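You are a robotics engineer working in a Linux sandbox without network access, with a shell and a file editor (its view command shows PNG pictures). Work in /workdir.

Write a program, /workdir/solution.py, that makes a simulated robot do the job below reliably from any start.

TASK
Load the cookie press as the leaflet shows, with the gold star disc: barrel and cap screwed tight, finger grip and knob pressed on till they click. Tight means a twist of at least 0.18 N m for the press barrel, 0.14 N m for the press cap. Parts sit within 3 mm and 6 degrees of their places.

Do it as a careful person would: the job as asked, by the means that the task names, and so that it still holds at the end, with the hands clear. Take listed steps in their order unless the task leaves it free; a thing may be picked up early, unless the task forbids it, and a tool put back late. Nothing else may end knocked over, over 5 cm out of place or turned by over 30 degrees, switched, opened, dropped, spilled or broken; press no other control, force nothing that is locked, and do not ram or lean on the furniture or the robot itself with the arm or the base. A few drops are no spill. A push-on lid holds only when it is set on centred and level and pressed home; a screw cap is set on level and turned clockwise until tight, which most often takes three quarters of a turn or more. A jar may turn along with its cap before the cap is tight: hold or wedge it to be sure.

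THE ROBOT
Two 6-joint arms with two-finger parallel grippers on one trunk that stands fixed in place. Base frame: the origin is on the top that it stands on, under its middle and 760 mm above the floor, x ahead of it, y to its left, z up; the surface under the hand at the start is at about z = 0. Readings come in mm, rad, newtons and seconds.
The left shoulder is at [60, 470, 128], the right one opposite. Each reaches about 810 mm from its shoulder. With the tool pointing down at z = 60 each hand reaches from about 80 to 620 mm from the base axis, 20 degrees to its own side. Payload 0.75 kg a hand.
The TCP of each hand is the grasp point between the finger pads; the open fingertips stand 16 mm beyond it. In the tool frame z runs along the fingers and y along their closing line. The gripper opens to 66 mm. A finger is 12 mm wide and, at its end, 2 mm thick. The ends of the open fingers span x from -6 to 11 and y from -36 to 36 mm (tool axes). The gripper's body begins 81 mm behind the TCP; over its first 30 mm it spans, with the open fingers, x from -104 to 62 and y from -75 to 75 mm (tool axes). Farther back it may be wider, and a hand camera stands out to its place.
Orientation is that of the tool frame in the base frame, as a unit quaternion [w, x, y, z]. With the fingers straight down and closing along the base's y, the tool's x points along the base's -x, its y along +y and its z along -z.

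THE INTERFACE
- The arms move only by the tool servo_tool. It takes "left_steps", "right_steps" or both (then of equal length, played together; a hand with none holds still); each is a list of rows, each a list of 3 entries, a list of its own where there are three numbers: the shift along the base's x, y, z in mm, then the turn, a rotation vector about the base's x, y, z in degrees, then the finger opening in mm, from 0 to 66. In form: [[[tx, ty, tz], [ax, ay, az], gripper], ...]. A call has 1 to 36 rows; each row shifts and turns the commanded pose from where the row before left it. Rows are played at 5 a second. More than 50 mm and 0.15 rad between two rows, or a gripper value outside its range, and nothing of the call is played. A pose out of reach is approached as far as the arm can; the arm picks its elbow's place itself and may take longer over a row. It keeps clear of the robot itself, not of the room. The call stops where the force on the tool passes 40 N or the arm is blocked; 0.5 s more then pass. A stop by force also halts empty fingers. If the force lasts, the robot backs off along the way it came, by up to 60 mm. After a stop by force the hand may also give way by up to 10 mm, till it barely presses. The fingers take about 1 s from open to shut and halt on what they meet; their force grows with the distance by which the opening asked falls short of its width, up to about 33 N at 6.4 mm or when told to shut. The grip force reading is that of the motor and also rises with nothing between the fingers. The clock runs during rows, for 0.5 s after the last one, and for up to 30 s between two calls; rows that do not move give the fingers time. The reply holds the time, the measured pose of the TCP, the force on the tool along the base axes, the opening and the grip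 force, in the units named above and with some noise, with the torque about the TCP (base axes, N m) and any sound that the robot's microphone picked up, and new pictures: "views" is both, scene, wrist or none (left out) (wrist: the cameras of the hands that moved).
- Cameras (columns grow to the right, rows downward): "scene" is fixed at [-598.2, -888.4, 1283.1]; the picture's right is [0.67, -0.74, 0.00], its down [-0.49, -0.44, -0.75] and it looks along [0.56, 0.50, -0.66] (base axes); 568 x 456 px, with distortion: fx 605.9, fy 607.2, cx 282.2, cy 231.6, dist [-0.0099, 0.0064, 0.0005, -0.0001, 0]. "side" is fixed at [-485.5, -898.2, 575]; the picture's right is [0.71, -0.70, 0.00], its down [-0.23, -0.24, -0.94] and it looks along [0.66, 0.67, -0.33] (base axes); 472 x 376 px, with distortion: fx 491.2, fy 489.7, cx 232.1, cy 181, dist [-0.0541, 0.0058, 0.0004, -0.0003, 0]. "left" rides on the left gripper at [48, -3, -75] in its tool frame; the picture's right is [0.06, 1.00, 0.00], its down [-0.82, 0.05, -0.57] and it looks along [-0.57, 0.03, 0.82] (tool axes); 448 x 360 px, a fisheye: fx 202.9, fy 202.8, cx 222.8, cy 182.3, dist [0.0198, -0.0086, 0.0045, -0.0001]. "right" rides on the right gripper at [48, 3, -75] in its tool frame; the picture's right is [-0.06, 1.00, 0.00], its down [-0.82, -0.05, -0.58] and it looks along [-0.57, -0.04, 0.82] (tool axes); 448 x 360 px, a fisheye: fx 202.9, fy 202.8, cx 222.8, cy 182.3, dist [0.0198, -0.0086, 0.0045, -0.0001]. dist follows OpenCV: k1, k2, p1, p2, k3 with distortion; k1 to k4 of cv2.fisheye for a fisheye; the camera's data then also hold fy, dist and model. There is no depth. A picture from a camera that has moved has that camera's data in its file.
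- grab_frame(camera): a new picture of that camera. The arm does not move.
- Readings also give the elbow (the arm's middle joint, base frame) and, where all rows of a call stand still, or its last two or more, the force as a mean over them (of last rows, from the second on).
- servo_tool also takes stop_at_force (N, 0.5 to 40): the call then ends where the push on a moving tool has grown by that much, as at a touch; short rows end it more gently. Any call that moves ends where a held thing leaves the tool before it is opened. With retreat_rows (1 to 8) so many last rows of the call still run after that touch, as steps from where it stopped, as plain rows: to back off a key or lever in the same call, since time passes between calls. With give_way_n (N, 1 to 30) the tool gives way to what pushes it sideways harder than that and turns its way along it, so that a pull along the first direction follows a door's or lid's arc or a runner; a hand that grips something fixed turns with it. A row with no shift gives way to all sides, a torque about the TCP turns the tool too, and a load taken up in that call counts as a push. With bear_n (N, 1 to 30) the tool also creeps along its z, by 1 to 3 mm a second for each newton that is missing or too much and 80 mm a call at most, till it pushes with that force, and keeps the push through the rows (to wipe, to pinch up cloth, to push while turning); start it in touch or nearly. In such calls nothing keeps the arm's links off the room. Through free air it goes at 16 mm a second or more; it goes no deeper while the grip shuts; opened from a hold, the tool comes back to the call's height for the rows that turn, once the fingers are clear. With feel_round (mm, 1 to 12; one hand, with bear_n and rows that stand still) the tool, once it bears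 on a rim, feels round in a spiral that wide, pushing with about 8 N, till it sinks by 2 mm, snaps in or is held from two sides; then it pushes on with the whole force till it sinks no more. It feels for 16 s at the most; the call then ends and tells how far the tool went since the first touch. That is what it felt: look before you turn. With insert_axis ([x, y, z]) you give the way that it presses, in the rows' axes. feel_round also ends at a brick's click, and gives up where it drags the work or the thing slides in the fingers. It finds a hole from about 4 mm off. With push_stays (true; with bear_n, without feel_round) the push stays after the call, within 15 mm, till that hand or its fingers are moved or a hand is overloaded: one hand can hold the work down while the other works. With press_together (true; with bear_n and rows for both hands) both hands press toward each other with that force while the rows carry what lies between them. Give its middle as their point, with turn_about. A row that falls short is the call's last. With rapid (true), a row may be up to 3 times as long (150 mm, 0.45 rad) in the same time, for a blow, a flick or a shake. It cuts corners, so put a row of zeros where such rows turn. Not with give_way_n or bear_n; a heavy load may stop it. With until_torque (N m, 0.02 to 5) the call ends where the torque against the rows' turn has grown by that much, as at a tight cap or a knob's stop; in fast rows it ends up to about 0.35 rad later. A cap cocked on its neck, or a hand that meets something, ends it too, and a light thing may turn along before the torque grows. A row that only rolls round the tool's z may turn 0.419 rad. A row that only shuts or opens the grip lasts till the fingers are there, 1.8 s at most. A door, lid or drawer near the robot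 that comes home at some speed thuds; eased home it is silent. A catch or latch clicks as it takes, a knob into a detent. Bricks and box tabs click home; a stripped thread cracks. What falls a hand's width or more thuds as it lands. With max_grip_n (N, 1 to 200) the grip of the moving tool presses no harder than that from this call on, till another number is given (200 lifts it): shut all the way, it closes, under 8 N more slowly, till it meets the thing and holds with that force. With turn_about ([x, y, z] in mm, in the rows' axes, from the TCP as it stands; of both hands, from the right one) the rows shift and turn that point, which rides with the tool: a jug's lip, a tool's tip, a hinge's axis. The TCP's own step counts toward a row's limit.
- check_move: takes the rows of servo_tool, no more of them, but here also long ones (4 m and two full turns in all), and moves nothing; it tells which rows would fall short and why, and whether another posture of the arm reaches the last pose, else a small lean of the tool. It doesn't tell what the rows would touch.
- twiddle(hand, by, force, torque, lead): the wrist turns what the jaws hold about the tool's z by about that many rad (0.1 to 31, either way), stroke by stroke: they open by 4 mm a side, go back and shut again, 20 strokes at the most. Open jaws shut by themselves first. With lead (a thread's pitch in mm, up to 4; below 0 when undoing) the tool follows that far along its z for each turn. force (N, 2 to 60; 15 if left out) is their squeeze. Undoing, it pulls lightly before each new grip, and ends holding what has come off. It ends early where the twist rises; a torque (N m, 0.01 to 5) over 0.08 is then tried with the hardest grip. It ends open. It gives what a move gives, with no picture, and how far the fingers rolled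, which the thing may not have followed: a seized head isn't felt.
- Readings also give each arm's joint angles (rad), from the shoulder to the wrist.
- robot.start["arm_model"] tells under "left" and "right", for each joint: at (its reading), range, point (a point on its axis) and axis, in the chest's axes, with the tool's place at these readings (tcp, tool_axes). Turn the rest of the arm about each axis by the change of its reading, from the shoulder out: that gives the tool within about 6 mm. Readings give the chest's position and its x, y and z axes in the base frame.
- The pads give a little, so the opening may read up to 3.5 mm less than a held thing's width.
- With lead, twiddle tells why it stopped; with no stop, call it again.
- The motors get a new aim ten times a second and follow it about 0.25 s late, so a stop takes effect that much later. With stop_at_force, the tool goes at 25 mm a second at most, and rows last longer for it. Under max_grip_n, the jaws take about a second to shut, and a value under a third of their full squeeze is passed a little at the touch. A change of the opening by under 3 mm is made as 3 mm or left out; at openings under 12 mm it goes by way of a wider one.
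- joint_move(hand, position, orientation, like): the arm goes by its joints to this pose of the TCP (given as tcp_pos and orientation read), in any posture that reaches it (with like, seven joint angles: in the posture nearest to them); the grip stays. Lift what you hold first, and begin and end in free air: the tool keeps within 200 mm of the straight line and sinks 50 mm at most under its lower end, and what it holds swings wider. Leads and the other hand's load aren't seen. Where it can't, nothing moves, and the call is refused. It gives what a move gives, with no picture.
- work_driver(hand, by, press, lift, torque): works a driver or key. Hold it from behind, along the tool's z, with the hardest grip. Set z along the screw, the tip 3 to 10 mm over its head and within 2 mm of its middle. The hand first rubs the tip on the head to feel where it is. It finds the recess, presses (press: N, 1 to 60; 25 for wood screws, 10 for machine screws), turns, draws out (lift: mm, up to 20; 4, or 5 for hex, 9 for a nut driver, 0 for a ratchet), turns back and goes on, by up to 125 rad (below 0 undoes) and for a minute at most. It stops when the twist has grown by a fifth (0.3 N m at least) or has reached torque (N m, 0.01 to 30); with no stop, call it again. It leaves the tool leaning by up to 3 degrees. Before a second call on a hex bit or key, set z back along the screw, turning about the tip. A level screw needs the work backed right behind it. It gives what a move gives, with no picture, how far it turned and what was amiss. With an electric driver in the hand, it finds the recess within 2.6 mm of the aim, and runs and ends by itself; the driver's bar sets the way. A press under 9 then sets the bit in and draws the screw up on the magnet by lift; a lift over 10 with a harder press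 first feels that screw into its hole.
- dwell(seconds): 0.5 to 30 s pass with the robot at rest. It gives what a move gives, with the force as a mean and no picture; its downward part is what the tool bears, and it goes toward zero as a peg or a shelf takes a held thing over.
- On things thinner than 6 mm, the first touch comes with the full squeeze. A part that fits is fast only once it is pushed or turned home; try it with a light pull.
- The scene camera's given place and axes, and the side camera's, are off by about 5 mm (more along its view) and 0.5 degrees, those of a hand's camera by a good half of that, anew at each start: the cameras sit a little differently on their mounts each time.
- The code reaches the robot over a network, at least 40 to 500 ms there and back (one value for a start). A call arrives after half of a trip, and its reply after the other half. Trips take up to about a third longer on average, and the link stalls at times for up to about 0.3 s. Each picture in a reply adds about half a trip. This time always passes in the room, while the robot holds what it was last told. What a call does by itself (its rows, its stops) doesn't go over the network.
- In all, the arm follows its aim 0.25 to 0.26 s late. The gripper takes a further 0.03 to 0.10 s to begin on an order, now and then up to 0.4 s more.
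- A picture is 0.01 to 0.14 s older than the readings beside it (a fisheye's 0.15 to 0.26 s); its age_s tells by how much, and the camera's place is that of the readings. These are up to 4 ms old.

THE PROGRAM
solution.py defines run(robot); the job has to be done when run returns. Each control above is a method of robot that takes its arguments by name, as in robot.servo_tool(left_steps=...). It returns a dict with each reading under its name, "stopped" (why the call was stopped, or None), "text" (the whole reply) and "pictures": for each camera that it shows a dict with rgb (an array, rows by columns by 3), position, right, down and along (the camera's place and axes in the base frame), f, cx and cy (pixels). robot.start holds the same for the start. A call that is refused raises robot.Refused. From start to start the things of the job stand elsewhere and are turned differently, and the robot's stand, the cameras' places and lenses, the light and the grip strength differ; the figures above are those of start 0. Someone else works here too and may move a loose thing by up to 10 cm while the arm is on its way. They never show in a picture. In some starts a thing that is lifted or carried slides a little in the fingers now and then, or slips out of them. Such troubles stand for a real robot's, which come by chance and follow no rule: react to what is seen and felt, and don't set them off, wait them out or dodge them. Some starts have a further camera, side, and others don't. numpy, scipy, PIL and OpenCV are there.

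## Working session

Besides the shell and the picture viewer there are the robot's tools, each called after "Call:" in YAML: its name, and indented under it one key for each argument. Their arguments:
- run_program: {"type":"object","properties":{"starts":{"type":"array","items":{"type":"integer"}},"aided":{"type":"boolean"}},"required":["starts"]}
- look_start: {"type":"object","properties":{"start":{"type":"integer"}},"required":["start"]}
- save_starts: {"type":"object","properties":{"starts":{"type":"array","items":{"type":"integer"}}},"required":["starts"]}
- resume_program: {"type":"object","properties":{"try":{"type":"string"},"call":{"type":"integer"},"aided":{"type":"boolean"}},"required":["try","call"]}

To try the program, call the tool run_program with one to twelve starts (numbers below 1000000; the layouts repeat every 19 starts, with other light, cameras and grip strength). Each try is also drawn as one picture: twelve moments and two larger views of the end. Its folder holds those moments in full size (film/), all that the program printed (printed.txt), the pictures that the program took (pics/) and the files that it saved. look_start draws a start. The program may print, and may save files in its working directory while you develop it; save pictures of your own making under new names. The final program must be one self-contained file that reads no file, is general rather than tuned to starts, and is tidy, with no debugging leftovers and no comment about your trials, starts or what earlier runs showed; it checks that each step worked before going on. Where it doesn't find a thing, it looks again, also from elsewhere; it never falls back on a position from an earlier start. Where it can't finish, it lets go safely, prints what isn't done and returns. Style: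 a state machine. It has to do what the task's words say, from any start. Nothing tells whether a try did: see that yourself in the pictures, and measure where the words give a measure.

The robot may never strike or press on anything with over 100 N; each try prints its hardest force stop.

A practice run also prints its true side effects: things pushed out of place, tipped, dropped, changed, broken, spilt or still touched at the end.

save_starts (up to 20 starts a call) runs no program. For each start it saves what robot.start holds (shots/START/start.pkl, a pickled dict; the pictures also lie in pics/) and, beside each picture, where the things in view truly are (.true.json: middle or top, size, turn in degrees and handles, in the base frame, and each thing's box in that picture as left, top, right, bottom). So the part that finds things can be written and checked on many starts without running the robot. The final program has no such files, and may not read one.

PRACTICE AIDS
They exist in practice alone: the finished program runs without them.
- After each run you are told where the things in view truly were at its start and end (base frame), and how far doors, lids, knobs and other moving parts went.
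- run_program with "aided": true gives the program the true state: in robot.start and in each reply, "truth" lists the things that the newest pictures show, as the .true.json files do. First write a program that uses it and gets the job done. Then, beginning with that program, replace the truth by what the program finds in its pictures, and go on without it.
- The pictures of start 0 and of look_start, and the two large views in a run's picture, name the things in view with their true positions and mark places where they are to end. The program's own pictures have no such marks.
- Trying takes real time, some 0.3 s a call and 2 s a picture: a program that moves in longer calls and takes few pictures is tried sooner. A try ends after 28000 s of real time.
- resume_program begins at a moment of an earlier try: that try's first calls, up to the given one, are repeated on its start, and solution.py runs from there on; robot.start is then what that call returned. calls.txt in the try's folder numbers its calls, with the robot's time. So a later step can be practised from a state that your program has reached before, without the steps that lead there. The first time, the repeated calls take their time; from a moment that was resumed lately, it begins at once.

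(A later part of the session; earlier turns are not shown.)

```bash
cd /workdir; cat src/e_world.py src/f_search.py
```

```text
# ---------------------------------------------------------------- things and where they are

# Colours as ranges of lightness, redness and yellowness over the board's own.
COPPER = [((-1.2, 0.19, -0.45), (0.6, 0.5, -0.14))]
GOLD = [((-0.9, -0.08, 0.23), (0.8, 0.2, 0.5))]
SILVER = [((-0.5, -0.3, -0.16), (0.9, -0.06, -0.04))]
STEEL = [((-1.5, -0.3, -0.1), (0.7, -0.09, 0.02))]
PALE = [((-0.5, -0.1, 0.08), (0.7, 0.05, 0.19))]
WHITE = [((0.0, -0.22, -0.02), (0.7, -0.11, 0.06))]
BLACK = [((-2.0, -0.15, -0.16), (-1.05, 0.02, 0.02))]
SLATE = [((-1.5, -0.22, -0.1), (-0.6, -0.08, 0.02))] + BLACK

# Ways for a part to rest: its tilts in degrees, points on it that show its colour, and points round it that don't.
Rest = namedtuple("Rest", "tilts inside outside")


def standing(inside, outside, tilts=(0,)):
    return Rest(tilts, rings(*inside), rings(*outside))


def lying(tilts, radius, bottom, top):
    inside = [(0, y * radius, z) for y in (-0.5, 0, 0.5) for z in np.linspace(bottom + 3, top - 3, 6)]
    beside = [(0, y * (radius + 9), z) for y in (-1, 1) for z in np.linspace(bottom, top, 4)]
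    beyond = [(0, y * radius, z) for y in (-0.6, 0.6) for z in (bottom - 10, top + 10)]
    return Rest(tilts, np.array(inside), np.array(beside + beyond))


def bars(aside, height):
    return np.array([(x, y, height) for x in (-40, -30, -20, 20, 30, 40) for y in (-aside, aside)], float)


def spread(sideways, upward=0.0, lean=0.0, twist=0.0):
    return np.array([sideways, sideways, upward, lean * DEG, lean * DEG, twist * DEG])


class Thing:
    """A rigid thing whose pose is estimated relative to its carrier: the room, a hand or another thing."""

    def __init__(self, belief, name, shape, contrast, colour=None, *rests):
        self.belief, self.name, self.shape, self.colour, self.rests = belief, name, shape, colour, rests
        self.contrast = np.array(contrast)
        self.block = belief.add(np.zeros(6))
        self.carrier = self.base = self.lost_at = None

    def put(self, where, sigma, carrier=None):
        """Start the estimate afresh."""
        self.carrier = carrier
        self.belief.fade(self.block, 0.0, np.zeros(6))
        self.base = self.base_for(where)
        self.loosen(sigma)

    def base_for(self, where):
        relative = where if self.carrier is None else inverse(self.carrier.pose) @ where
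        return relative @ inverse(offset(self.belief.mean[self.block]))

    def loosen(self, sigma):
        """Allow for shifts along and turns about the base's axes; a held thing turns about the pinch."""
        pivot = apply(self.carrier.pose, PINCH) if isinstance(self.carrier, Arm) else self.place
        motions = np.linalg.solve(twists(self.place, self.pose[:3, :3]), twists(pivot)) * sigma
        self.belief.cov[self.block, self.block] += motions @ motions.T

    def lose(self):
        self.lost_at = self.place
        self.carrier = self.base = None

    @property
    def root(self):
        return self.carrier.root if isinstance(self.carrier, Thing) else self

    @property
    def known(self):
        return self.root.base is not None

    @property
    def relative(self):
        return self.base @ offset(self.belief.mean[self.block])

    @property
    def pose(self):
        return self.relative if self.carrier is None else self.carrier.pose @ self.relative

    @property
    def place(self):
        return self.pose[:3, 3]

    @property
    def top(self):
        return apply(self.pose, self.shape.corners)[:, 2].max()

    def at(self, height):
        return apply(self.pose, UP * height)

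    def sensitivity(self):
        result = np.zeros((6, len(self.belief.mean))) if self.carrier is None else self.carrier.sensitivity()
        where = self.pose
        result[:, self.block] = twists(where[:3, 3], where[:3, :3] @ turn(-self.belief.mean[self.block][3:]))
        return result


class Match:
    """The edges that a picture shows near one outline, as a measurement of its pose from the camera."""
    EDGE_NOISE = 0.7

    def __init__(self, picture, outline, sensitivity, cov, contrast, widest, reach, depth_doubt=0.0):
        points, eye = outline[:, :3], picture.camera[:3, 3]
        pixels, normals = picture.trace(outline)
        middle = points.mean(0)
        self.sensitivity = np.linalg.solve(twists(middle), sensitivity)
        scale = picture.focal[0] / np.linalg.norm(points - eye, axis=1)

        def planes(moved):
            at = pixels + normals * moved[:, None]
            plane = unit(np.cross(picture.rays(at + normals[:, ::-1] * [-1, 1]), picture.rays(at))) * scale[:, None]
            return np.c_[plane, np.cross(points - middle, plane)], np.sum(plane * (points - eye), 1)

        rows = planes(np.zeros(len(points)))[0]
        doubt = 3 * np.percentile(np.sqrt(np.sum(rows @ (self.sensitivity @ cov @ self.sensitivity.T) * rows, 1)), 80)
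        slide, self.reach = min(widest, doubt), float(np.clip(doubt, 1.5, reach))
        moved, strength = picture.find_edges(pixels, normals, slide if slide > self.reach else 0, self.reach, contrast)
        self.rows, self.misfit = planes(moved)
        self.strength, self.clarity = np.tanh(strength / 0.2), outline[:, 9]
        size = np.linalg.norm(points - middle, axis=1).mean()
        sight, pixel = unit(middle - eye), 1 / np.median(scale)
        self.floor = np.diag([(0.05 + 0.2 * pixel) ** 2] * 3 + [(0.25 * pixel / size) ** 2] * 3)
        depth_doubt += 0.2 * pixel / size * np.linalg.norm(middle - eye)
        self.floor[:3, :3] += np.outer(sight, sight) * depth_doubt ** 2

    def residual(self, step):
        return self.misfit + self.rows @ (self.sensitivity @ step)

    def evidence(self, step, scale):
        """Information matrix and gradient over the belief, with stray edges weighted down."""
        weights = self.strength * np.sqrt(self.clarity) / (1 + (self.residual(step) / scale) ** 2)
        weights /= self.EDGE_NOISE ** 2
        information = self.rows.T @ (self.rows * weights[:, None])
        damping = self.sensitivity.T @ np.linalg.inv(np.eye(6) + information @ self.floor)
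        return damping @ information @ self.sensitivity, damping @ (self.rows.T @ (weights * self.misfit))

    def agreement(self, step):
        return np.average((self.strength > 0.3) & (abs(self.residual(step)) < 0.9), weights=self.clarity)


def best_step(matches, cov, expected):
    """The change of the unknowns that suits the matches best, and the factor by which their covariance shrinks."""
    step, gain = 0 * expected, np.eye(len(cov))
    for scale in (4.0, 2.0, 1.0, 0.5, 0.35, 0.35) if matches else ():
        information, gradient = map(sum, zip(*(match.evidence(step, scale * match.reach) for match in matches)))
        gain = np.linalg.inv(np.eye(len(cov)) + cov @ information)
        step = gain @ (expected - cov @ gradient)
    return step, gain


class World:
    """The board and the parts, and the looks that keep track of them."""
    FEWEST_POINTS = 10
    AGREED = 0.45
    HELD_DEPTH_DOUBT = 2.0                             # a held part is always seen alike, so errors don't average out
    PASSES = ((18, 4), (4, 3), (0, 2), (0, 1.5))       # how far an outline may slide, and each point snap, in pixels

    def __init__(self, arms, belief):
        self.arms, self.belief = arms, belief
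        self.board = Thing(belief, "board", BOARD, (1, 1, 1))
        self.parts = [
            Thing(belief, "foot", FOOT, (0.6, 2, 1.5), COPPER, standing([(27, 20)], [(42, 8), (9, 8)])),
            Thing(belief, "star disc", DISC, (0.5, 1, 2), GOLD, standing([(19, 2)], [(31, 0)])),
            Thing(belief, "other disc", DISC, (0.5, 2, 1), SILVER, standing([(19, 2)], [(31, 0)])),
            Thing(belief, "barrel", BARREL, (1, 2, 1.5), STEEL, standing([(18, 115)], [(31, 115), (31, 0)]),
                  lying((90,), 25, 0, 115)),
            Thing(belief, "dough", DOUGH, (1, 1.5, 2.5), PALE, standing([(13, 78), (10, 15)], [(29, 76), (29, 2)]),
                  lying((90,), 21, 0, 78)),
            Thing(belief, "plunger", PLUNGER, (1, 2, 1), WHITE, standing([(16, 8)], [(30, 4)]),
                  lying((100,), 22, 0, 8)),
            Thing(belief, "cap", CAP, (0.6, 2, 1.5), COPPER, standing([(23, 15), (13, 16)], [(38, 8)], (0, 143, 180)),
                  lying((90,), 29, 0, 15)),
            Thing(belief, "finger grip", GRIP, (1, 1, 0.5), BLACK, Rest((0, 180), bars(4, 9), bars(19, 8))),
            Thing(belief, "knob", KNOB, (1, 1, 0.5), SLATE, standing([(11, 23)], [(24, 23)], (0, 180)),
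                  lying((68, 100), 17, 10, 31)),
        ]
        (self.foot, self.star, self.clover, self.barrel, self.dough, self.plunger, self.cap, self.grip,
         self.knob) = self.parts
        self.disc_stands = []

    @property
    def known_parts(self):
        return [part for part in self.parts if part.known]

    @property
    def press(self):
        """The foot and all that has been put on it."""
        return [part for part in self.parts if part.root is self.foot]

    @property
    def press_top(self):
        return max(part.top for part in self.press)

    def hidden(self, outline, picture, owner):
        """Which points of an outline a part or the other arm hides from the camera."""
        points, eye = outline[:, :3], picture.camera[:3, 3]
        result = np.zeros(len(points), bool)
        for part in self.known_parts:
            to_part, shape = inverse(part.pose), part.shape
            starts = apply(to_part, points + 0.3 * outline[:, 6:9] * (part is owner))
            rays = unit(apply(to_part, eye) - starts)
            middle, size = UP * shape.height / 2, np.hypot(shape.radius, shape.height / 2)
            nearest = np.sum((middle - starts) * rays, 1)
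            close = np.linalg.norm(starts + rays * nearest[:, None] - middle, axis=1) < size
            steps = np.maximum(nearest[close, None] + np.arange(-size, size, 1.0), 1.0)
            result[close] |= shape.contains(starts[close, None] + rays[close, None] * steps[..., None]).any(1)
        for other in self.arms:
            if other is not picture.arm:
                spheres = other.spheres(other.angles, other.width)
                rays, length = unit(points - eye), np.linalg.norm(points - eye, axis=1)
                depth = np.clip(rays @ (spheres[:, :3] - eye).T, 0, length[:, None] - 3)
                gap = np.linalg.norm(eye + rays[:, None] * depth[..., None] - spheres[:, :3], axis=2)
                result |= (gap < spheres[:, 3] + 1).any(1)
        return result

    def outline(self, thing, picture):
        """The stretches of a thing's outline that the picture should show, in the base frame."""
        where, arm = thing.pose, picture.arm
        eye = apply(inverse(where), picture.camera[:3, 3])
        step = 10.0 if thing is self.board else np.clip(np.linalg.norm(eye - UP * thing.shape.height / 2) / 60, 1.5, 4)
        rows = placed(where, thing.shape.outline(eye, step))
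        rows = rows[~self.hidden(rows, picture, thing)]
        if thing is arm.held is self.dough:
            squash = np.diag([1, min(1, (arm.width + 0.5) / (2 * DOUGH.radius)), 1, 1])
            rows = placed(arm.pose @ squash @ inverse(arm.pose), rows)
        return rows[picture.shows(picture.project(rows[:, :3]))]

    def outline_if(self, part, where, picture):
        base, part.base = part.base, part.base_for(where)
        outline = self.outline(part, picture)
        part.base = base
        return outline

    def support(self, part, where, pictures):
        """How much of the part's outline the pictures show if it is there."""
        shown, expected = 0.0, 0.0
        for picture in pictures:
            outline = self.outline_if(part, where, picture)
            if len(outline) >= self.FEWEST_POINTS:
                strength = picture.find_edges(*picture.trace(outline), 2, 1.2, part.contrast)[1]
                shown += np.tanh(strength / 0.15) @ outline[:, 9] ** 2
                expected += np.sum(outline[:, 9] ** 2)
        return shown / max(expected, 2 * self.FEWEST_POINTS)

    def track_slide(self, picture):
        """Follow a held part that has slid down between the fingers."""
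        arm, part = picture.arm, picture.arm.held
        spare = part.top - apply(arm.pose, FINGERTIP)[:, 2].min()
        places = [shifted(part.pose, -UP * slide) for slide in np.arange(0, max(spare, 0) + 3, 1.5)]
        support = [self.support(part, where, [picture]) for where in places]
        if max(support) > support[0] + 0.12:
            part.put(places[np.argmax(support)], spread(1.5, 1.5, 3, 3), arm)

    def matches(self, picture, things, widest, reach):
        picture.locate()
        arm, own, cov = picture.arm, picture.arm.camera_sensitivity(), self.belief.cov
        result = {}
        for thing in things:
            outline = self.outline(thing, picture)
            if len(outline) >= self.FEWEST_POINTS:
                result[thing] = Match(picture, outline, thing.sensitivity() - own, cov, thing.contrast, widest, reach,
                                      self.HELD_DEPTH_DOUBT * (thing is arm.held))
        for side in (-1, 1) if arm.held is None and arm.width > 25 else ():
            outline = placed(arm.pose, finger_outline(side, arm.width))
            result[side] = Match(picture, outline, arm.sensitivity() - own, cov, [0.6, 0, 0], widest, reach)
        return result

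    def fit(self, picture, things, passes, start=None):
        """Iterated Kalman update. Returns the new covariance and how well each outline agrees."""
        belief = self.belief
        prior = belief.mean.copy()
        belief.mean = prior if start is None else start
        for widest, reach in passes:
            matches = self.matches(picture, things, widest, reach)
            step, gain = best_step(matches.values(), belief.cov, prior - belief.mean)
            belief.mean = belief.mean + step
        cov = gain @ belief.cov
        return (cov + cov.T) / 2, {thing: match.agreement(step) for thing, match in matches.items()}

    def absorb(self, picture):
        """Learn from a picture, leaving out what isn't where it should be. Returns the agreement of each thing."""
        if picture.arm.held is not None:
            self.track_slide(picture)
        things, prior = [self.board] + self.known_parts, self.belief.mean.copy()
        cov, agreement = self.fit(picture, things, self.PASSES)
        doubtful = [part for part in self.parts if agreement.get(part, 1.0) < self.AGREED]
        if doubtful:
            self.belief.mean = prior
            cov, again = self.fit(picture, [thing for thing in things if thing not in doubtful], self.PASSES)
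            agreement.update(again)
        self.belief.cov = cov
        for part in doubtful:
            if part.carrier is None or part is picture.arm.held:
                sigma = spread(6, twist=8) if part.carrier is None else spread(3, 4, 5)
                agreement[part] = self.refit(picture, part, sigma, agreement[part])
        picture.locate()
        return agreement

    def refit(self, picture, part, sigma, agreement):
        """Try whether a part fits clearly better a little way off. Returns its agreement."""
        belief = self.belief
        before = belief.mean.copy(), belief.cov.copy()
        part.loosen(sigma)
        belief.cov, again = self.fit(picture, [part], self.PASSES)
        if again.get(part, 0.0) > max(0.5, agreement + 0.15):
            return again[part]
        belief.mean, belief.cov = before
        return agreement


# ---------------------------------------------------------------- finding things

def search_board(picture):
    """Rough pose of the board, its x to the left: the rectangle whose inside is richer in colour than its outside."""
    cell, half = 5.0, 60
    xs, ys = np.arange(-100, 600, cell), np.arange(-550, 600, cell)
    pixels = picture.project(np.stack(np.broadcast_arrays(xs[:, None], ys, BOARD_TOP), -1))
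    richness = picture.sample(pixels, picture.colour) @ np.float32([0.15, 2.5, 1.0])
    seen = picture.shows(pixels).astype(np.float32)
    around = cv2.GaussianBlur(richness * seen, (0, 0), 8) / (cv2.GaussianBlur(seen, (0, 0), 8) + 1e-3)
    contrast = np.tanh((richness - around) / 0.06) * seen
    grid = np.stack(np.meshgrid(*[np.arange(-half, half + 1) * cell] * 2, indexing="ij"), -1)
    best = (-np.inf, None)
    for yaw in np.arange(0, 180, 3) * DEG:
        depth = (BOARD_HALF - abs(grid @ turn(UP * yaw)[:2, :2])).min(-1)
        kernel = (depth / 14 * np.exp(-0.5 * (depth / 14) ** 2)).astype(np.float32)
        score = cv2.filter2D(contrast, -1, kernel, borderType=cv2.BORDER_CONSTANT)
        row, column = np.unravel_index(score.argmax(), score.shape)
        if score.max() > best[0]:
            best = (score.max(), pose([xs[row], ys[column], 0], turn(UP * yaw)))
    return best[1]


def best_draw(outlines, sensitivity, cov, count):
    """The draw of the unknowns whose motion lays the outlines, one for each picture, best on the edges."""
    best, random = np.zeros(len(cov)), np.random.default_rng(0)
    for scale, blur in ((1.1, 3.0), (0.35, 2.5), (0.12, 1.5)):
        draws = best + scale * random.multivariate_normal(0 * best, cov, count, method="eigh", check_valid="ignore")
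        motions, scores = (draws @ sensitivity.T)[:, None], np.zeros(count)
        for picture, outline in outlines.items():
            if len(outline):
                points, normals = outline[:, :3], picture.trace(outline)[1]
                smooth = cv2.GaussianBlur(picture.colour * np.float32([0.5, 2, 1.5]), (0, 0), blur)
                pixels = picture.project(points + motions[..., :3] + np.cross(motions[..., 3:], points))
                slope = sum(picture.sample(pixels, cv2.Sobel(smooth, -1, 1 - i, i)) * normals[:, i, None]
                            for i in (0, 1))
                scores += np.sum(np.tanh(np.linalg.norm(slope, axis=-1) * blur / 0.8) * picture.shows(pixels), 1)
        best = draws[scores.argmax()]
    return best


def anchor(world, picture):
    """Tie an arm's first picture to the board, if the board's edges confirm it."""
    belief, board, arm = world.belief, world.board, picture.arm
    before = belief.mean.copy(), belief.cov.copy(), board.base
    belief.cov, _ = world.fit(picture, [], ((26, 5), (6, 4), (0, 3), (0, 1.5)))
    picture.locate()
    things = [board] + world.known_parts
    if board.known:
        outline = np.vstack([world.outline(thing, picture)[::3] for thing in things])
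        start = belief.mean + best_draw({picture: outline}, board.sensitivity() - arm.camera_sensitivity(),
                                        belief.cov, 5000)
        passes = ((8, 4), (0, 3), (0, 2), (0, 1.5))
    else:
        board.put(search_board(picture), spread(40, twist=8))
        start, passes = None, [(0, reach) for reach in (12, 9, 6, 4, 3, 2, 1.5)]
    belief.cov, agreement = world.fit(picture, things, passes, start)
    arm.anchored = agreement.get(board, 0) > 0.55
    if not arm.anchored:
        belief.mean, belief.cov, board.base = before
    picture.locate()


Offer = namedtuple("Offer", "score part where")


class Search:
    """Looks for parts on and around the board, in several pictures at once."""
    SOFTNESS = np.array([0.15, 0.025, 0.025])
    DISC_STAND = 8.0
    LEAST_SCORE = 0.43
    AREA = BOARD_HALF + 90                             # farther out, the hand would meet other things

    def __init__(self, world, pictures, farthest=np.inf):
        """A lost part is looked for no farther than this from where it was."""
        self.world, self.pictures, self.farthest = world, pictures, farthest
        flat = np.stack(np.meshgrid(*[np.arange(-half, half, 4.0) for half in self.AREA]), -1).reshape(-1, 2)
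        self.on_board = np.all(abs(flat) < BOARD_HALF, axis=1)
        self.ground = apply(world.board.pose, np.c_[flat, BOARD_TOP * self.on_board])
        self.masks = [picture.clear_of(world.known_parts) for picture in pictures]
        self.colours, board = [], 0.0
        for picture in pictures:
            pixels = picture.project(self.ground[self.on_board])
            if picture.shows(pixels).sum() > 500:
                board = np.median(picture.sample(pixels[picture.shows(pixels)], picture.colour), 0)
            self.colours.append(picture.colour - board)

    def likeness(self, part):
        """For each picture, how much each pixel is of the part's colour."""
        misfits = [[np.square((image - np.clip(image, *ends)) / self.SOFTNESS).sum(-1) for ends in part.colour]
                   for image in self.colours]
        return np.exp(-0.5 * np.min(misfits, axis=1)).astype(np.float32)

    def mean(self, images, places, probes):
        """The mean of the images over the probes round each place, as far as they are in view."""
        total, count = 0.0, 0.0
        for picture, image, mask in zip(self.pictures, images, self.masks):
            pixels = picture.project(places[:, None] + probes)
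            shown = picture.sample(pixels, mask)
            total, count = total + (picture.sample(pixels, image) * shown).sum(1), count + shown.sum(1)
        return total / np.maximum(count, 1.3 * len(probes))

    def patches(self, part, rest, tilt_angle, likeness):
        """The poses, for one way to rest, at which the part's colour shows best."""
        axes, heart = turn([0, tilt_angle, 0]), rest.inside.mean(0)
        height = ((heart - part.shape.corners) @ axes[2]).max() + self.DISC_STAND * (part.shape is DISC)
        possible = self.on_board if part.lost_at is None else apart(self.ground, part.lost_at) < self.farthest
        places = self.ground[possible] + UP * height
        nearby = [cv2.dilate(image, np.ones((31, 31))) for image in likeness]
        places = places[self.mean(nearby, places, np.zeros((1, 3))) > 0.4]
        if not len(places):
            return
        symmetric = part.shape is not GRIP and abs(axes[2, 2]) > 0.99
        turns = [turn(UP * yaw * DEG) @ axes for yaw in range(0, 1 if symmetric else 360, 10)]
        scores = np.array([self.mean(likeness, places, (rest.inside - heart) @ axes.T) *
                           (1 - self.mean(likeness, places, (rest.outside - heart) @ axes.T)) for axes in turns])
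        for _ in range(5 if symmetric else 12):
            way, spot = np.unravel_index(scores.argmax(), scores.shape)
            if scores[way, spot] < 0.15:
                return
            yield scores[way, spot], pose(places[spot], turns[way]) @ pose(-heart)
            akin = abs(wrapped(np.arange(len(turns)) - way, 36)) < 4
            scores[np.ix_(akin, np.linalg.norm(places - places[spot], axis=1) < 25)] = 0

    def settled(self, part, where, heart):
        """The pose nearby, at the same height and tilt, at which the part's outline lies on the pictures' edges."""
        cov = np.diag(spread(4, twist=8) ** 2)
        outlines = {picture: self.world.outline_if(part, where, picture) for picture in self.pictures}
        move = turned_about(heart, best_draw(outlines, twists(heart), 1.5 * cov, 200)[3:])
        for widest, reach in ((7, 3), (3, 2.5), (0, 2), (0, 1.5)):
            matches = [Match(picture, placed(move, outline), twists(heart), cov, part.contrast, widest, reach)
                       for picture, outline in outlines.items() if len(outline) >= World.FEWEST_POINTS]
            step = best_step(matches, cov, np.zeros(6))[0]
            move = shifted(turned_about(heart, step[3:]), step[:3]) @ move
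        return move @ where

    def offers(self, part):
        """Poses that the part may have, scored by colour and outline. Only a lost part may have fallen over."""
        likeness = self.likeness(part)
        for rest in part.rests:
            for degrees in rest.tilts:
                if degrees and part.lost_at is None:
                    continue
                for colour, where in self.patches(part, rest, degrees * DEG, likeness):
                    for _ in range(2):
                        where = self.settled(part, where, apply(where, rest.inside.mean(0)))
                        support = self.world.support(part, where, self.pictures)
                        if not 0.4 < support < 0.85:
                            break
                    strayed = 0 if part.lost_at is None else apart(where[:3, 3], part.lost_at)
                    chance = (1 - degrees / 1500) * (1 - 0.2 * min(strayed / 300, 1) ** 2)
                    yield Offer(chance * np.sqrt(colour) * support, part, where)

    def find(self, wanted):
        """Give each wanted part the best pose that no other part explains."""
        for score, part, where in sorted((o for part in wanted for o in self.offers(part)), key=lambda o: -o.score):
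            middle = apply(where, UP * part.shape.height / 2)
            taken = any(apart(middle, other.at(other.shape.height / 2)) < 28 for other in self.world.known_parts)
            if score < self.LEAST_SCORE or part.known or taken:
                continue
            if part.shape in (BARREL, DOUGH) and tilt(where) > 1 and (part.lost_at - middle) @ where[:3, 2] > 0:
                where = turned_about(middle, UP * np.pi) @ where       # it fell away from where its lower end was
            astray = part.shape is DISC and part.lost_at is not None    # it may be off its stand, or lean on it
            part.put(where, spread(5, 5, 10) if astray else spread(4, 0.1, 0.05, 5))
            if part.shape is DISC and not astray:
                self.world.disc_stands.append(part.place)


def take_stock(world, pictures):
    """Search for the loose parts that the pictures don't confirm. Returns which those were."""
    for part in world.known_parts:
        if part.carrier is None and world.support(part, part.pose, pictures) < World.AGREED:
            part.lose()
    unconfirmed = [part for part in world.parts if part.base is None]
    if unconfirmed:
        Search(world, pictures).find(unconfirmed)
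    return unconfirmed
```

```bash
cd /workdir; cat src/d_arm.py; cat dev/dbg.sh; cat dev/hook.py
```

```text
# ---------------------------------------------------------------- arms

class Arm:
    """One arm: its kinematics with the errors that the pictures reveal, and its soft, sticky joints."""
    JOINTS = [0, 1, 3, 4, 5, 6]
    STIFFNESS = np.array([70.0, 240.0, 280.0, 65.0, 70.0, 10.0])           # N m / rad
    SLACK = np.array([2.2, 9.5, 4.5, 2.2, 2.2, 2.0]) / 1000                 # half of each joint's dead band
    FINEST_STEP = np.array([0.5, 1.5, 1.5, 1.0, 1.0, 4.0]) / 1000
    TURN_COST = np.array([0, 12, 8, 0, 0, 0])
    DRIFT = np.r_[[0.5] * 3, [0.1 * DEG] * 3]                               # what the error model leaves out

    def __init__(self, link, side, belief):
        self.link, self.side, self.belief = link, side, belief
        start = link.reading
        model, chest = start["arm_model"][side], np.asarray(start["chest position"], float)
        self.rest = np.array(model["at"])[self.JOINTS]
        self.limits = np.array(model["range"])[self.JOINTS]
        self.points = np.array(model["point"])[self.JOINTS] + chest
        self.axes = unit(np.array(model["axis"])[self.JOINTS])
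        self.tool = pose(model["tcp"] + chest, squared_up(np.array(model["tool_axes"]).T))
        self.shoulder = self.points[1]
        camera = start["pictures"][side]
        camera_axes = squared_up(np.array([camera["right"], camera["down"], camera["along"]]).T)
        self.mount = inverse(self.read_pose()) @ pose(camera["position"], camera_axes)
        self.joint_error = belief.add([2.3 * DEG] * 6)
        self.sag = belief.add([0.001, 0.002, 0.003, 0.004, 0.007, 0.001])
        self.base_error = belief.add([4, 4, 4, 0.4 * DEG, 0.4 * DEG, 0])
        self.drift = belief.add(self.DRIFT)
        self.mount_error = belief.add([3.0] * 3 + [0.35 * DEG] * 3)
        self.angles = self.read_angles()
        self.aim = self.solve(pose(self.reading("tcp_pos"), tool_axes(0)), self.angles, self.chain)
        self.way, self.droop = np.zeros(6), self.aim - self.angles
        self.opening = 66.0
        self.held, self.anchored = None, False

    # -- readings

    def reading(self, name):
        return self.link.reading[f"{self.side}_{name}"]

    @property
    def width(self):
        return self.reading("gripper_width")

    @property
    def push(self):
        """The upward force on the tool, the joints' friction included."""
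        return self.reading("ft_force")[2]

    @property
    def twist(self):
        """The torque against a clockwise turn of the tool."""
        return self.reading("wrist_torque")[2]

    def picture(self):
        return Picture(self.link.robot.grab_frame(camera=self.side)["pictures"][self.side], self)

    def read_pose(self):
        return pose(self.reading("tcp_pos"), Rotation.from_quat(np.roll(self.reading("orientation"), -1)).as_matrix())

    def read_angles(self):
        """The joint readings, sharpened by the steadier reading of the tool."""
        angles = np.array(self.reading("joint angles"))[self.JOINTS]
        trust = np.r_[[1 / 0.1] * 3, [1 / 0.0007] * 3]
        rows = np.vstack([self.jacobian(angles) * trust[:, None], np.eye(6) / 0.0008])
        misfit = np.r_[difference(self.read_pose(), self.chain(angles)[0]) * trust, np.zeros(6)]
        return angles + np.linalg.lstsq(rows, misfit, rcond=None)[0]

    def update(self):
        angles = self.read_angles()
        gone = abs(angles - self.angles) @ [1, 1, 1, 0.5, 0.5, 0.2]
        self.belief.fade(self.drift, np.exp(-gone / 0.8), self.DRIFT)
        self.angles = angles

    # -- kinematics

    def chain(self, angles):
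        """Pose of the tool, and place and axis of each joint, as the robot itself reckons them."""
        frame, points, axes = np.eye(4), [], []
        for point, axis, angle in zip(self.points, self.axes, angles - self.rest):
            points.append(apply(frame, point))
            axes.append(frame[:3, :3] @ axis)
            frame = frame @ turned_about(point, axis * angle)
        return frame @ self.tool, np.array(points), np.array(axes)

    def jacobian(self, angles):
        tool, points, axes = self.chain(angles)
        return np.vstack([np.cross(axes, tool[:3, 3] - points).T, axes.T])

    def weight_torques(self, angles):
        tool, points, axes = self.chain(angles)
        masses = [(points[1:3].mean(0), 1), (points[[2, 4]].mean(0), 2), (apply(tool, [-10, 0, -130]), 5)]
        return sum(np.sum(np.cross(place - points, -0.0078 * UP) * axes, 1) * (np.arange(6) <= last)
                   for place, last in masses)

    def true_chain(self, angles):
        mean = self.belief.mean
        tool, points, axes = self.chain(angles + mean[self.joint_error] + mean[self.sag] * self.weight_torques(angles))
        base = pose(self.shoulder) @ offset(mean[self.base_error]) @ pose(-self.shoulder)
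        return base @ tool @ offset(mean[self.drift]), apply(base, points), axes @ base[:3, :3].T

    @property
    def pose(self):
        return self.true_chain(self.angles)[0]

    def sensitivity(self):
        """How the tool moves with each unknown of the belief."""
        tool, points, axes = self.true_chain(self.angles)
        result = np.zeros((6, len(self.belief.mean)))
        result[:, self.joint_error] = np.vstack([np.cross(points, axes).T, axes.T])
        result[:, self.sag] = result[:, self.joint_error] * self.weight_torques(self.angles)
        result[:, self.base_error] = twists(self.shoulder)
        result[:, self.drift] = twists(tool[:3, 3], tool[:3, :3])
        return result

    @property
    def camera(self):
        return self.pose @ self.mount @ offset(self.belief.mean[self.mount_error])

    def camera_sensitivity(self):
        camera, result = self.camera, self.sensitivity()
        result[:, self.mount_error] = twists(camera[:3, 3], camera[:3, :3])
        return result

    def solve(self, goal, angles, model=None):
        """Joint readings that bring the tool to the goal, or None."""
        for _ in range(25):
            tool, points, axes = (model or self.true_chain)(angles)
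            error = difference(goal, tool)
            if abs(error[:3]).max() < 0.02 and abs(error[3:]).max() < 1e-4:
                return angles
            step = np.linalg.solve(np.vstack([np.cross(axes, tool[:3, 3] - points).T, axes.T]), error)
            angles = angles + step / max(1, abs(step).max() / 0.5)
        return None

    def reach(self, goal, angles):
        """Joint readings near the given ones that bring the tool to the goal."""
        angles = self.solve(goal, angles)
        if angles is None:
            raise Trouble(f"the {self.side} hand can't reach its goal")
        return angles

    def posture(self, goal):
        """A comfortable posture for the goal, off the joints' ends and the wrist's singularity, or None."""
        wrist = apply(goal, [0, 0, -200]) - self.shoulder
        if np.linalg.norm(wrist) > 615:
            return None
        swing = wrapped(heading(wrist) - heading(self.points[4] - self.shoulder)) * np.sign(self.axes[0, 2])
        seed = np.array([self.rest[0] + swing, 0.1, 1.5, 0.0, 1.2, 0.0])
        tool, _, axes = self.chain(seed)
        seed[5] = difference(goal, tool)[3:] @ axes[5]
        angles = self.solve(goal, seed)
        if angles is None:
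            return None
        angles[5] = wrapped(angles[5])
        inside = np.all(angles > self.limits[:, 0] + 0.12) and np.all(angles < self.limits[:, 1] - 0.12)
        return angles if inside and angles[2] > 0.4 and angles[4] > 0.25 and abs(angles[3]) < 2.1 else None

    def spheres(self, angles, width):
        """Spheres that stand for the hand and the forearm."""
        tool, points, _ = self.true_chain(angles)
        hand = hand_spheres(width)
        forearm = np.linspace(points[4], points[2], 8)[1:]
        return np.vstack([np.c_[apply(tool, hand[:, :3]), hand[:, 3]], np.c_[forearm, np.full(len(forearm), 38)]])

    # -- motion

    def play(self, aims, rests=1, **options):
        """Run the joints' aim through the given values."""
        rows = []
        for aim in aims:
            step = difference(self.chain(aim)[0], self.chain(self.aim)[0])
            pieces = int(max(np.linalg.norm(step[:3]) / 48, np.linalg.norm(step[3:]) / 0.145)) + 1
            rows += [[(step[:3] / pieces).tolist(), (step[3:] / pieces / DEG).tolist(), self.opening]] * pieces
            self.aim = aim
        rows += [[[0, 0, 0], [0, 0, 0], self.opening]] * rests
        for first in range(0, len(rows), 36):
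            stopped = self.link.servo(**{f"{self.side}_steps": rows[first:first + 36]}, **options)
            if stopped:
                self.aim, self.way = self.angles + self.droop, np.zeros(6)
                kind = Knock if "force" in stopped or "blocked" in stopped else Trouble
                raise kind(f"the {self.side} arm {stopped}")

    def follow(self, path):
        """Take the joints through a path of readings, crossing a joint's dead band where it turns round."""
        reached, aims = self.angles, []
        for angles in path:
            self.way = np.where(abs(angles - reached) > self.FINEST_STEP, np.sign(angles - reached), self.way)
            reached = np.where(self.way * (angles - reached) > 0, angles, reached)
            aims.append(reached + self.droop + self.way * self.SLACK)
        self.play(aims)

    def line(self, start, end, shares):
        """Joint readings along a straight line of the TCP, the tool turning as the joints have it."""
        first, last = (self.true_chain(angles)[0][:3, 3] for angles in (start, end))
        for share in shares:
            between = start + share * (end - start)
            exact = self.solve(pose(first + share * (last - first), self.true_chain(between)[0][:3, :3]), between)
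            yield between if exact is None else exact

    def swing(self, end, speed=150.0):
        """Go straight to a posture, easing in and out."""
        length = np.linalg.norm(difference(self.true_chain(end)[0], self.pose)[:3])
        count = int(1.5 * max(5 * length / speed, abs(end - self.angles).max() / 0.13)) + 2
        self.follow(list(self.line(self.angles, end, (1 - np.cos(np.pi * np.arange(1, count + 1) / count)) / 2)))
        self.weigh()

    def glide(self, goal, speed=150.0):
        self.swing(self.reach(goal, self.angles), speed)

    def weigh(self):
        """Note how far the joints hang behind their aim in free air."""
        self.droop = self.aim - self.way * self.SLACK - self.angles

    def creep(self, goal, point):
        """A small step toward the goal that is exact sideways at a point of the tool.

        The shoulder and the elbow have wide dead bands, so they turn round only where that pays.
        """
        tool, points, axes = self.true_chain(self.angles)
        weight = 1 / np.array([0.15, 0.15, 0.4, 0.4 * DEG, 0.4 * DEG, 1.0 * DEG])
        rows = np.vstack([np.cross(axes, apply(tool, point) - points).T, axes.T]) * weight[:, None]
        error = difference(goal @ pose(point), tool @ pose(point)) * [0.8, 0.8, 1, 1, 1, 1]
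        rows, wanted = np.vstack([rows, np.eye(6) / 0.02]), np.r_[error * weight, np.zeros(6)]
        steps = [np.linalg.lstsq(rows * [1, shoulder, elbow, 1, 1, 1], wanted, rcond=None)[0].round(6)
                 for shoulder in (0, 1) for elbow in (0, 1)]
        step = min(steps, key=lambda step: np.sum((rows @ step - wanted) ** 2) + (step * self.way < 0) @ self.TURN_COST)
        way = np.where(step == 0, self.way, np.sign(step))
        aim = self.aim + step + (way - self.way) * self.SLACK * [0.5, 1, 1, 0.5, 0.5, 0.5]
        self.way = way
        self.play([aim])

    def lean_on(self, goals, point, force):
        """Go through the goals while a point of the tool pushes straight down with so many newtons."""
        aims, reached = [], self.angles
        for goal in goals:
            angles = self.reach(goal, reached)
            tool, points, axes = self.true_chain(angles)
            bend = np.cross(axes, apply(tool, point) - points) @ (-UP * force / 1000) / self.STIFFNESS
            wanted = angles + bend - (aims[-1] if aims else self.aim) + self.droop + self.way * self.SLACK
            self.way = np.where(abs(wanted) > self.FINEST_STEP, np.sign(wanted), self.way)
            aims.append(angles + bend + self.droop + self.way * self.SLACK)
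            reached = angles
        self.play(aims)

    def miss(self, goal, point):
        return apply(goal, point) - apply(self.pose, point)

    def grip(self, opening, force=None):
        self.opening = float(opening)
        self.play([], rests=3, **({} if force is None else {"max_grip_n": force}))


class Link:
    """The robot's controls; keeps the newest readings and the sounds heard."""

    def __init__(self, robot):
        self.robot, self.reading, self.arms, self.heard = robot, robot.start, [], ""

    def servo(self, **arguments):
        """Play rows. Returns why they ended short of their goal, if they did."""
        try:
            self.reading = self.robot.servo_tool(**arguments)
        except self.robot.Refused as refusal:
            raise Trouble(f"a move was refused: {refusal}") from refusal
        self.heard += " " + str(self.reading.get("heard", ""))
        for arm in self.arms:
            arm.update()
        return self.reading["stopped"] or ("fell short" if "out of reach" in self.reading["text"] else None)


#!/bin/bash
# dbg.sh run from to [all]
awk -v a=$2 -v b=$3 '{n=$1+0; if ($1=="==") n=$(NF-2)+0; if (n>0) m=n} m>=a && m<=b' /workdir/runs/$1*/dbg.txt | (if [ -z "$4" ]; then grep -v creep; else cat; fi) | sed 's/  */ /g; s/\.0 / /g; s/ a-1.00//; s/ l / /' | cut -c1-200


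# ---- development only
import pickle as _pickle, os as _os, time as _time, traceback as _tb
np.set_printoptions(suppress=True, linewidth=200, precision=2)
class Logged:
    def __init__(s, robot, first=0):
        s._r = robot; s.start = robot.start; s.Refused = robot.Refused; s.log = [('start', {}, robot.start)]; s.first = first
    def __getattr__(s, name):
        def call(**k):
            r = getattr(s._r, name)(**k); s.log.append((name, k, r))
            for t in r.get('truth', []):
                if t['name'] in NAMES:
                    k = NAMES[t['name']]; o = TRUE.get(k); TRUE[k] = t; th = getattr(JOB.world, k) if JOB else None
                    if o and th and th.carrier is None and np.linalg.norm(np.subtract(o['centre'], t['centre'])) > 12: note(s.n, 'MOVED', k, o['centre'], t['centre'], 'tilt', t['tilt'], 'hand', fmt(JOB.left.pose[:3, 3], 0))
            return r
        return call
    def save(s):
        _pickle.dump(LOOKS, open('looks.pkl', 'wb'))
        _pickle.dump(s.log[:1] + [(n, k, {a: b for a, b in r.items() if a != 'pictures'}) for n, k, r in s.log[1:]], open('log.pkl', 'wb'))
    @property
    def n(s): return len(s.log) - 1 + s.first
class _P(_pickle.Pickler):
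    def persistent_id(s, o):
        if isinstance(o, type) and globals().get(o.__name__) is o: return ('g', o.__name__)
        if isinstance(o, Logged): return ('robot',)
        if isinstance(o, State): return ('state', o.name)
        if isinstance(o, (Lathe, Prism)): return ('g', [k for k, v in globals().items() if v is o][0])
class _U(_pickle.Unpickler):
    def persistent_load(s, p): return s.robot if p[0] == 'robot' else State[p[1]] if p[0] == 'state' else globals()[p[1]]
OUT = None; NOW = ['']
def note(*a): print(*a, file=OUT, flush=True)
NAMES={'baking board':'board','cookie press foot':'foot','star disc':'star','clover disc':'clover','press barrel':'barrel','dough log':'dough','press plunger':'plunger','press cap':'cap','finger grip':'grip','plunger knob':'knob'}
TRUE = {}
def put_truth(w, T, sig=3):
    b=T['board']; B=pose([b['centre'][0],b['centre'][1],0],turn(UP*b['yaw']*DEG)); M=w.board.pose
    if abs(wrapped(difference(M,B)[5]))>2: B=B@pose(axes=turn(UP*np.pi))
    for k,t in T.items():
        if k!='board': th=getattr(w,k); th.put(M@inverse(B)@pose([t['centre'][0],t['centre'][1],th.rest],turn(UP*t['yaw']*DEG)),spread(sig,.1,.05,2*(k=='grip')))
def fmt(v, n=1): return '[' + ' '.join('%.*f' % (n, x) for x in v) + ']'
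JOB = None
def _key(t): return [k for k in NAMES.values() if getattr(JOB.world, k) is t][0]
def _show(t, ag={}):
    s = '%s %s t%.1f a%.2f' % (_key(t), fmt(t.place), tilt(t.pose)/DEG, ag.get(t, -1)); T = TRUE.get(_key(t))
    return s + (' (true %s y%d t%d)' % (fmt(np.r_[T['centre'][:2], T['foot_top_z'][0]], 0), T['yaw'], T['tilt']) if T else '')
def state_note(arm, tag, *a):
    r = JOB.link.reading
    extra = {k: v for k, v in r.items() if not k.startswith(('left', 'right', 'chest', 'stops so')) and k not in ('text', 'time', 'truth', 'pictures', 'stopped')}
    lines = [l for l in r['text'].split('\n') if not l.startswith(('left', 'right', 'chest', 'time', 'stop'))]
    note(JOB.link.robot.n, arm.side[0], tag, *a, 'F', fmt(arm.reading('ft_force')), 'Tz %.2f w %.1f' % (arm.twist, arm.width), r['stopped'] or '', extra or '', lines or '')
def after(cls, name, f):
    old = getattr(cls, name)
    def new(s, *a, **k):
        r = old(s, *a, **k); f(s, r, *a, **k); return r
    setattr(cls, name, new)
def overlay(w,p,s=2):
    arm=p.arm; rgb=(255*(p.rgb[...,::-1]/255.)**.8)
    im=cv2.resize(rgb.astype('u1'),None,fx=s,fy=s,interpolation=cv2.INTER_CUBIC)
    pts=[w.outline(t,p)[:,:3] for t in [w.board]+w.parts if t.known]+[apply(arm.pose,finger_outline(sd,arm.width)[:,:3]) for sd in(-1,1)]
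    for u in p.project(np.vstack(pts)): cv2.circle(im,tuple(np.round(((u+.5)*s-.5)*16).astype(int)),14,(0,255,0),-1,cv2.LINE_AA,4)
    return im
LOOKS = []
def _absorbed(w, ag, picture, *a, **k):
    arm = picture.arm; J = JOB; key = _key
    LOOKS.append(dict(call=J.link.robot.n,side=arm.side,camera=arm.camera,tool=arm.pose,cit=inverse(arm.pose)@arm.camera,width=arm.width,poses={key(t):t.pose for t in [w.board]+w.parts if t.known},
        held=arm.held and key(arm.held),step=key(J.step.part) if J.steps else None,ag={key(t):v for t,v in ag.items() if t not in(1,-1)},true=dict(TRUE),state=NOW[0],
        fresh=[NAMES.get(t['name']) for t in J.link.robot.log[-1][2].get('truth',[])],data=picture.data))
    _os.makedirs('ov', exist_ok=True); cv2.imwrite('ov/%d.jpg' % JOB.link.robot.n, overlay(w, picture))
    things = [JOB.step.part] + ([JOB.step.gates[-1].thing] if JOB.step.part.carrier is not None else []) if JOB.steps else []
    note(JOB.link.robot.n, 'look', *[_show(t, ag) for t in things if t.known], *['LOW %s %.2f' % (_key(t), v) for t, v in ag.items() if v < .35 and t not in (-1, 1)],
         'rel ' + fmt(np.r_[arm.held.relative[:3, 3], arm.held.relative[:2, 2] / DEG]) if arm.held else '')
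def instrument(cls):
    after(World, 'absorb', _absorbed)
    after(Picture, '__init__', lambda s, r, data, arm: s.__dict__.update(rgb=data['rgb'], data=data))
    after(Arm, 'creep', lambda s, r, goal, point: state_note(s, '  creep', 'z %.1f' % apply(s.pose, point)[2], fmt(s.miss(goal, point))))
    after(Arm, 'glide', lambda s, r, goal, *a: state_note(s, '  glide', fmt(s.pose[:3, 3], 0), fmt(s.miss(goal, PINCH)), 'yaw %.0f lean %.0f' % (heading(-goal[:3, 0])/DEG, 180-tilt(goal)/DEG)))
    after(Arm, 'grip', lambda s, r, *a: state_note(s, '  grip', *a, 'force %.1f' % s.reading('gripper_force')))
    after(Arm, 'lean_on', lambda s, r, goals, point, force: state_note(s, '  lean %.0f' % force, 'q6 %.2f z %.1f' % (s.angles[5], apply(s.pose, point)[2]), fmt(s.miss(goals[-1], point)), 'tilt %.1f' % (tilt(inverse(s.pose) @ goals[-1])/DEG)))
    for st in State:
        if hasattr(cls, st.name.lower()):
            def wrap(f, st=st):
                def g(s):
                    n = s.link.robot.n; NOW[0] = '%s %d' % (st.name, n)
                    note('==', st.name, s.step.part.name if s.steps else '', 't %.0f call %d cpu %.0f' % (s.link.reading['time'], n, _time.process_time()))
                    _os.makedirs('ck', exist_ok=True)
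                    with open('ck/%d_%s.pkl' % (n, st.name), 'wb') as o: _P(o).dump((s, st, TRUE))
                    return f(s)
                return g
            setattr(cls, st.name.lower(), wrap(getattr(cls, st.name.lower())))
def print(*a, **k):
    import builtins
    if 'file' not in k and JOB is not None: builtins.print(JOB.link.robot.n, 'SAYS', *a, file=OUT, flush=True); a = (JOB.link.robot.n,) + a
    builtins.print(*a, **k)
def dev_run(cls, robot, resume=None):
    global JOB, OUT
    OUT = open('dbg.txt', 'w')
    if not getattr(cls, '_inst', 0): instrument(cls); cls._inst = 1
    robot = Logged(robot, int(resume.split('/')[1].split('_')[0]) if resume else 0)
    try:
        if resume:
            u = _U(open('/workdir/runs/%s/ck/%s.pkl' % tuple(resume.split('/')), 'rb')); u.robot = robot
            JOB, state, T = u.load(); TRUE.update(T); JOB.steps = leaflet(JOB.world)[7-len(JOB.steps):]
            JOB.run(state)
        else:
            JOB = cls(robot); JOB.run()
    except Exception:
        note(_tb.format_exc()); print(_tb.format_exc()[-400:])
    finally:
        robot.save()
```

```bash
cd /workdir; ls runs/024_start102 | head -30; grep -n -i "setback\|not done\|inject\|drop" runs/024_start102/printed.txt | head -40; echo; grep -n -i "setback\|not done\|inject\|drop" runs/024_start108/printed.txt | head -40
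```

```text
calls.txt
ck
dbg.txt
film
film.png
log.pkl
looks.pkl
ov
pics
printed.txt
solution.py
1:188 INJECT dough
2:191 Setback: the dough fell out of the fingers.
3:270 Setback: the left arm stopped in row 5 (left hand): the held thing left the tool; the commanded pose is now the measured one.
4:512 Setback: the left arm stopped in row 7 (left hand): the held thing left the tool; the commanded pose is now the measured one.
5:546 Setback: the left arm stopped in row 7 (left hand): the held thing left the tool; the commanded pose is now the measured one.
6:821 INJECT knob
7:824 Setback: the knob fell out of the fingers.
8:839 Setback: the knob isn't where it was.
9:858 Setback: the knob isn't where it was.
10:876 Setback: the knob isn't where it was.
11:893 Setback: the knob isn't where it was.
12:909 Setback: the knob isn't where it was.
13:926 Setback: the knob isn't where it was.
14:931 Not done: the knob isn't fitted.

1:190 INJECT dough
2:193 Setback: the dough fell out of the fingers.
3:679 INJECT knob
4:682 Setback: the knob fell out of the fingers.
5:702 Setback: the knob isn't where it was.
6:837 INJECT knob
7:840 Setback: the knob fell out of the fingers.
8:978 INJECT knob
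9:981 Setback: the knob fell out of the fingers.
10:1124 Setback: the right hand can't reach its goal.
11:1233 Setback: the right hand can't reach its goal.
12:1303 Setback: the right hand can't reach its goal.
13:1372 Setback: the right hand can't reach its goal.
14:1440 Setback: the right hand can't reach its goal.
15:1551 Setback: the right hand can't reach its goal.
16:1613 Setback: the right hand can't reach its goal.
17:1649 Not done: the knob isn't fitted.
```

```bash
cd /workdir; dev/dbg.sh 024_start102 815 865
```

```text
816 look knob [218.6 -202.4 12.1] t0 a0.59 (true [226 -199 12] y-96 t0) LOW board 0.04 
817 grip 0 200 force 33.4 F [0.4 -0.4 3.7] Tz 0.09 w 34.3 
818 look knob [220.2 -202.3 12.3] t0.1 a0.72 (true [227 -199 12] y-97 t1) plunger [189 14.6 103.9] t0.3 (true [196 18 104] y-99 t0) rel [16.1 0.1 27.9 -36.6 0.2]
819 glide [217 -197 65] [-0.3 -1.5 8.9] yaw -48 lean 40 F [0 -1.5 -2.9] Tz -0.05 w 34.3 
820 look knob [220.7 -200.6 33.6] t1.1 a0.95 (true [228 -197 33] y-97 t1) plunger [189 14.6 103.9] t0.3 (true [196 18 104] y-99 t0) rel [15.7 0.1 27.8 -36.6 0.1]
== CARRY knob t 1188 call 820 cpu 152
821 glide [216 -198 103] [0.6 1.2 1.3] yaw -49 lean 39 F [0.6 -1.4 -3.2] Tz -0.06 w 34.3 
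821 SAYS INJECT knob
822 grip 66 force 0.2 F [-0.4 -1.2 -3.1] Tz -0.03 w 65.9 
823 glide [216 -196 157] [-0.6 -2.7 -11.3] yaw -49 lean 39 F [-1.2 9.2 -1.5] Tz -0.04 w 65.9 
824 grip 0 force 26 F [0.1 -6.1 2.0] Tz 0.07 w 0 
824 SAYS Setback: the knob fell out of the fingers.
== RECOVER knob t 1195 call 824 cpu 152
825 grip 0 force 25.5 F [0.4 -5.2 1.7] Tz 0.06 w 0 
826 grip 66 force 0.1 F [-1 6.7 -1.5] Tz -0.07 w 65.9 
827 grip 66 force 0.1 F [0.1 6.4 -2.0] Tz -0.07 w 65.9 
== SURVEY knob t 1200 call 827 cpu 152
829 look 
831 look 
833 look 
835 look knob [402.5 -221.9 9.6] t68 a0.74 (true [403 -209 -2] y-46 t172) 
== PLAN knob t 1218 call 835 cpu 159
== PICK knob t 1221 call 836 cpu 171
837 r grip 60 force 0 F [0.5 -0.1 0.7] Tz 0.00 w 60.1 
839 look knob [402.5 -221.9 9.6] t68 a0.33 (true [403 -209 -2] y-46 t172) LOW knob 0.33 
839 SAYS Setback: the knob isn't where it was.
== RECOVER knob t 1241 call 839 cpu 172
840 r grip 60 force 0.1 F [-3.4 -4.9 0.2] Tz -0.11 w 60.1 
841 r glide [384 -196 197] [-2.5 -2.4 3.0] yaw 125 lean 38 F [0.7 0.1 -2.8] Tz 0.08 w 60.1 
842 r grip 66 force 0.1 F [-0.2 1.2 -2.3] Tz 0.02 w 65.9 
== SURVEY knob t 1253 call 843 cpu 172
845 look 
847 look 
849 look 
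851 look knob [403.8 -221.6 9.6] t68 a0.68 (true [403 -209 -2] y-46 t172) 
== PLAN knob t 1271 call 852 cpu 178
== PICK knob t 1274 call 853 cpu 190
854 r grip 60 force 0.1 F [-0.5 -0.7 0.6] Tz -0.05 w 60.5 
856 look knob [404 -221.9 9.6] t68 a0.47 (true [403 -209 -2] y-46 t172) 
857 r glide [386 -200 59] [0.5 -1.1 0.2] yaw -53 lean 48 F [0.1 0.1 2.2] Tz -0.10 w 60.5 
858 look knob [404 -221.9 9.6] t68 a0.40 (true [403 -209 -2] y-46 t172) 
858 SAYS Setback: the knob isn't where it was.
== RECOVER knob t 1295 call 858 cpu 191
859 r grip 60 force 0 F [-1 -0.2 1.7] Tz -0.12 w 60.5 
860 r glide [388 -198 196] [-2.3 -2.3 4.2] yaw -53 lean 48 F [0.1 -0.6 -2.9] Tz 0.05 w 60.5 
861 r grip 66 force 0 F [0.4 0.8 -3.1] Tz 0.09 w 65.5 
== SURVEY knob t 1306 call 862 cpu 191
864 look 
```

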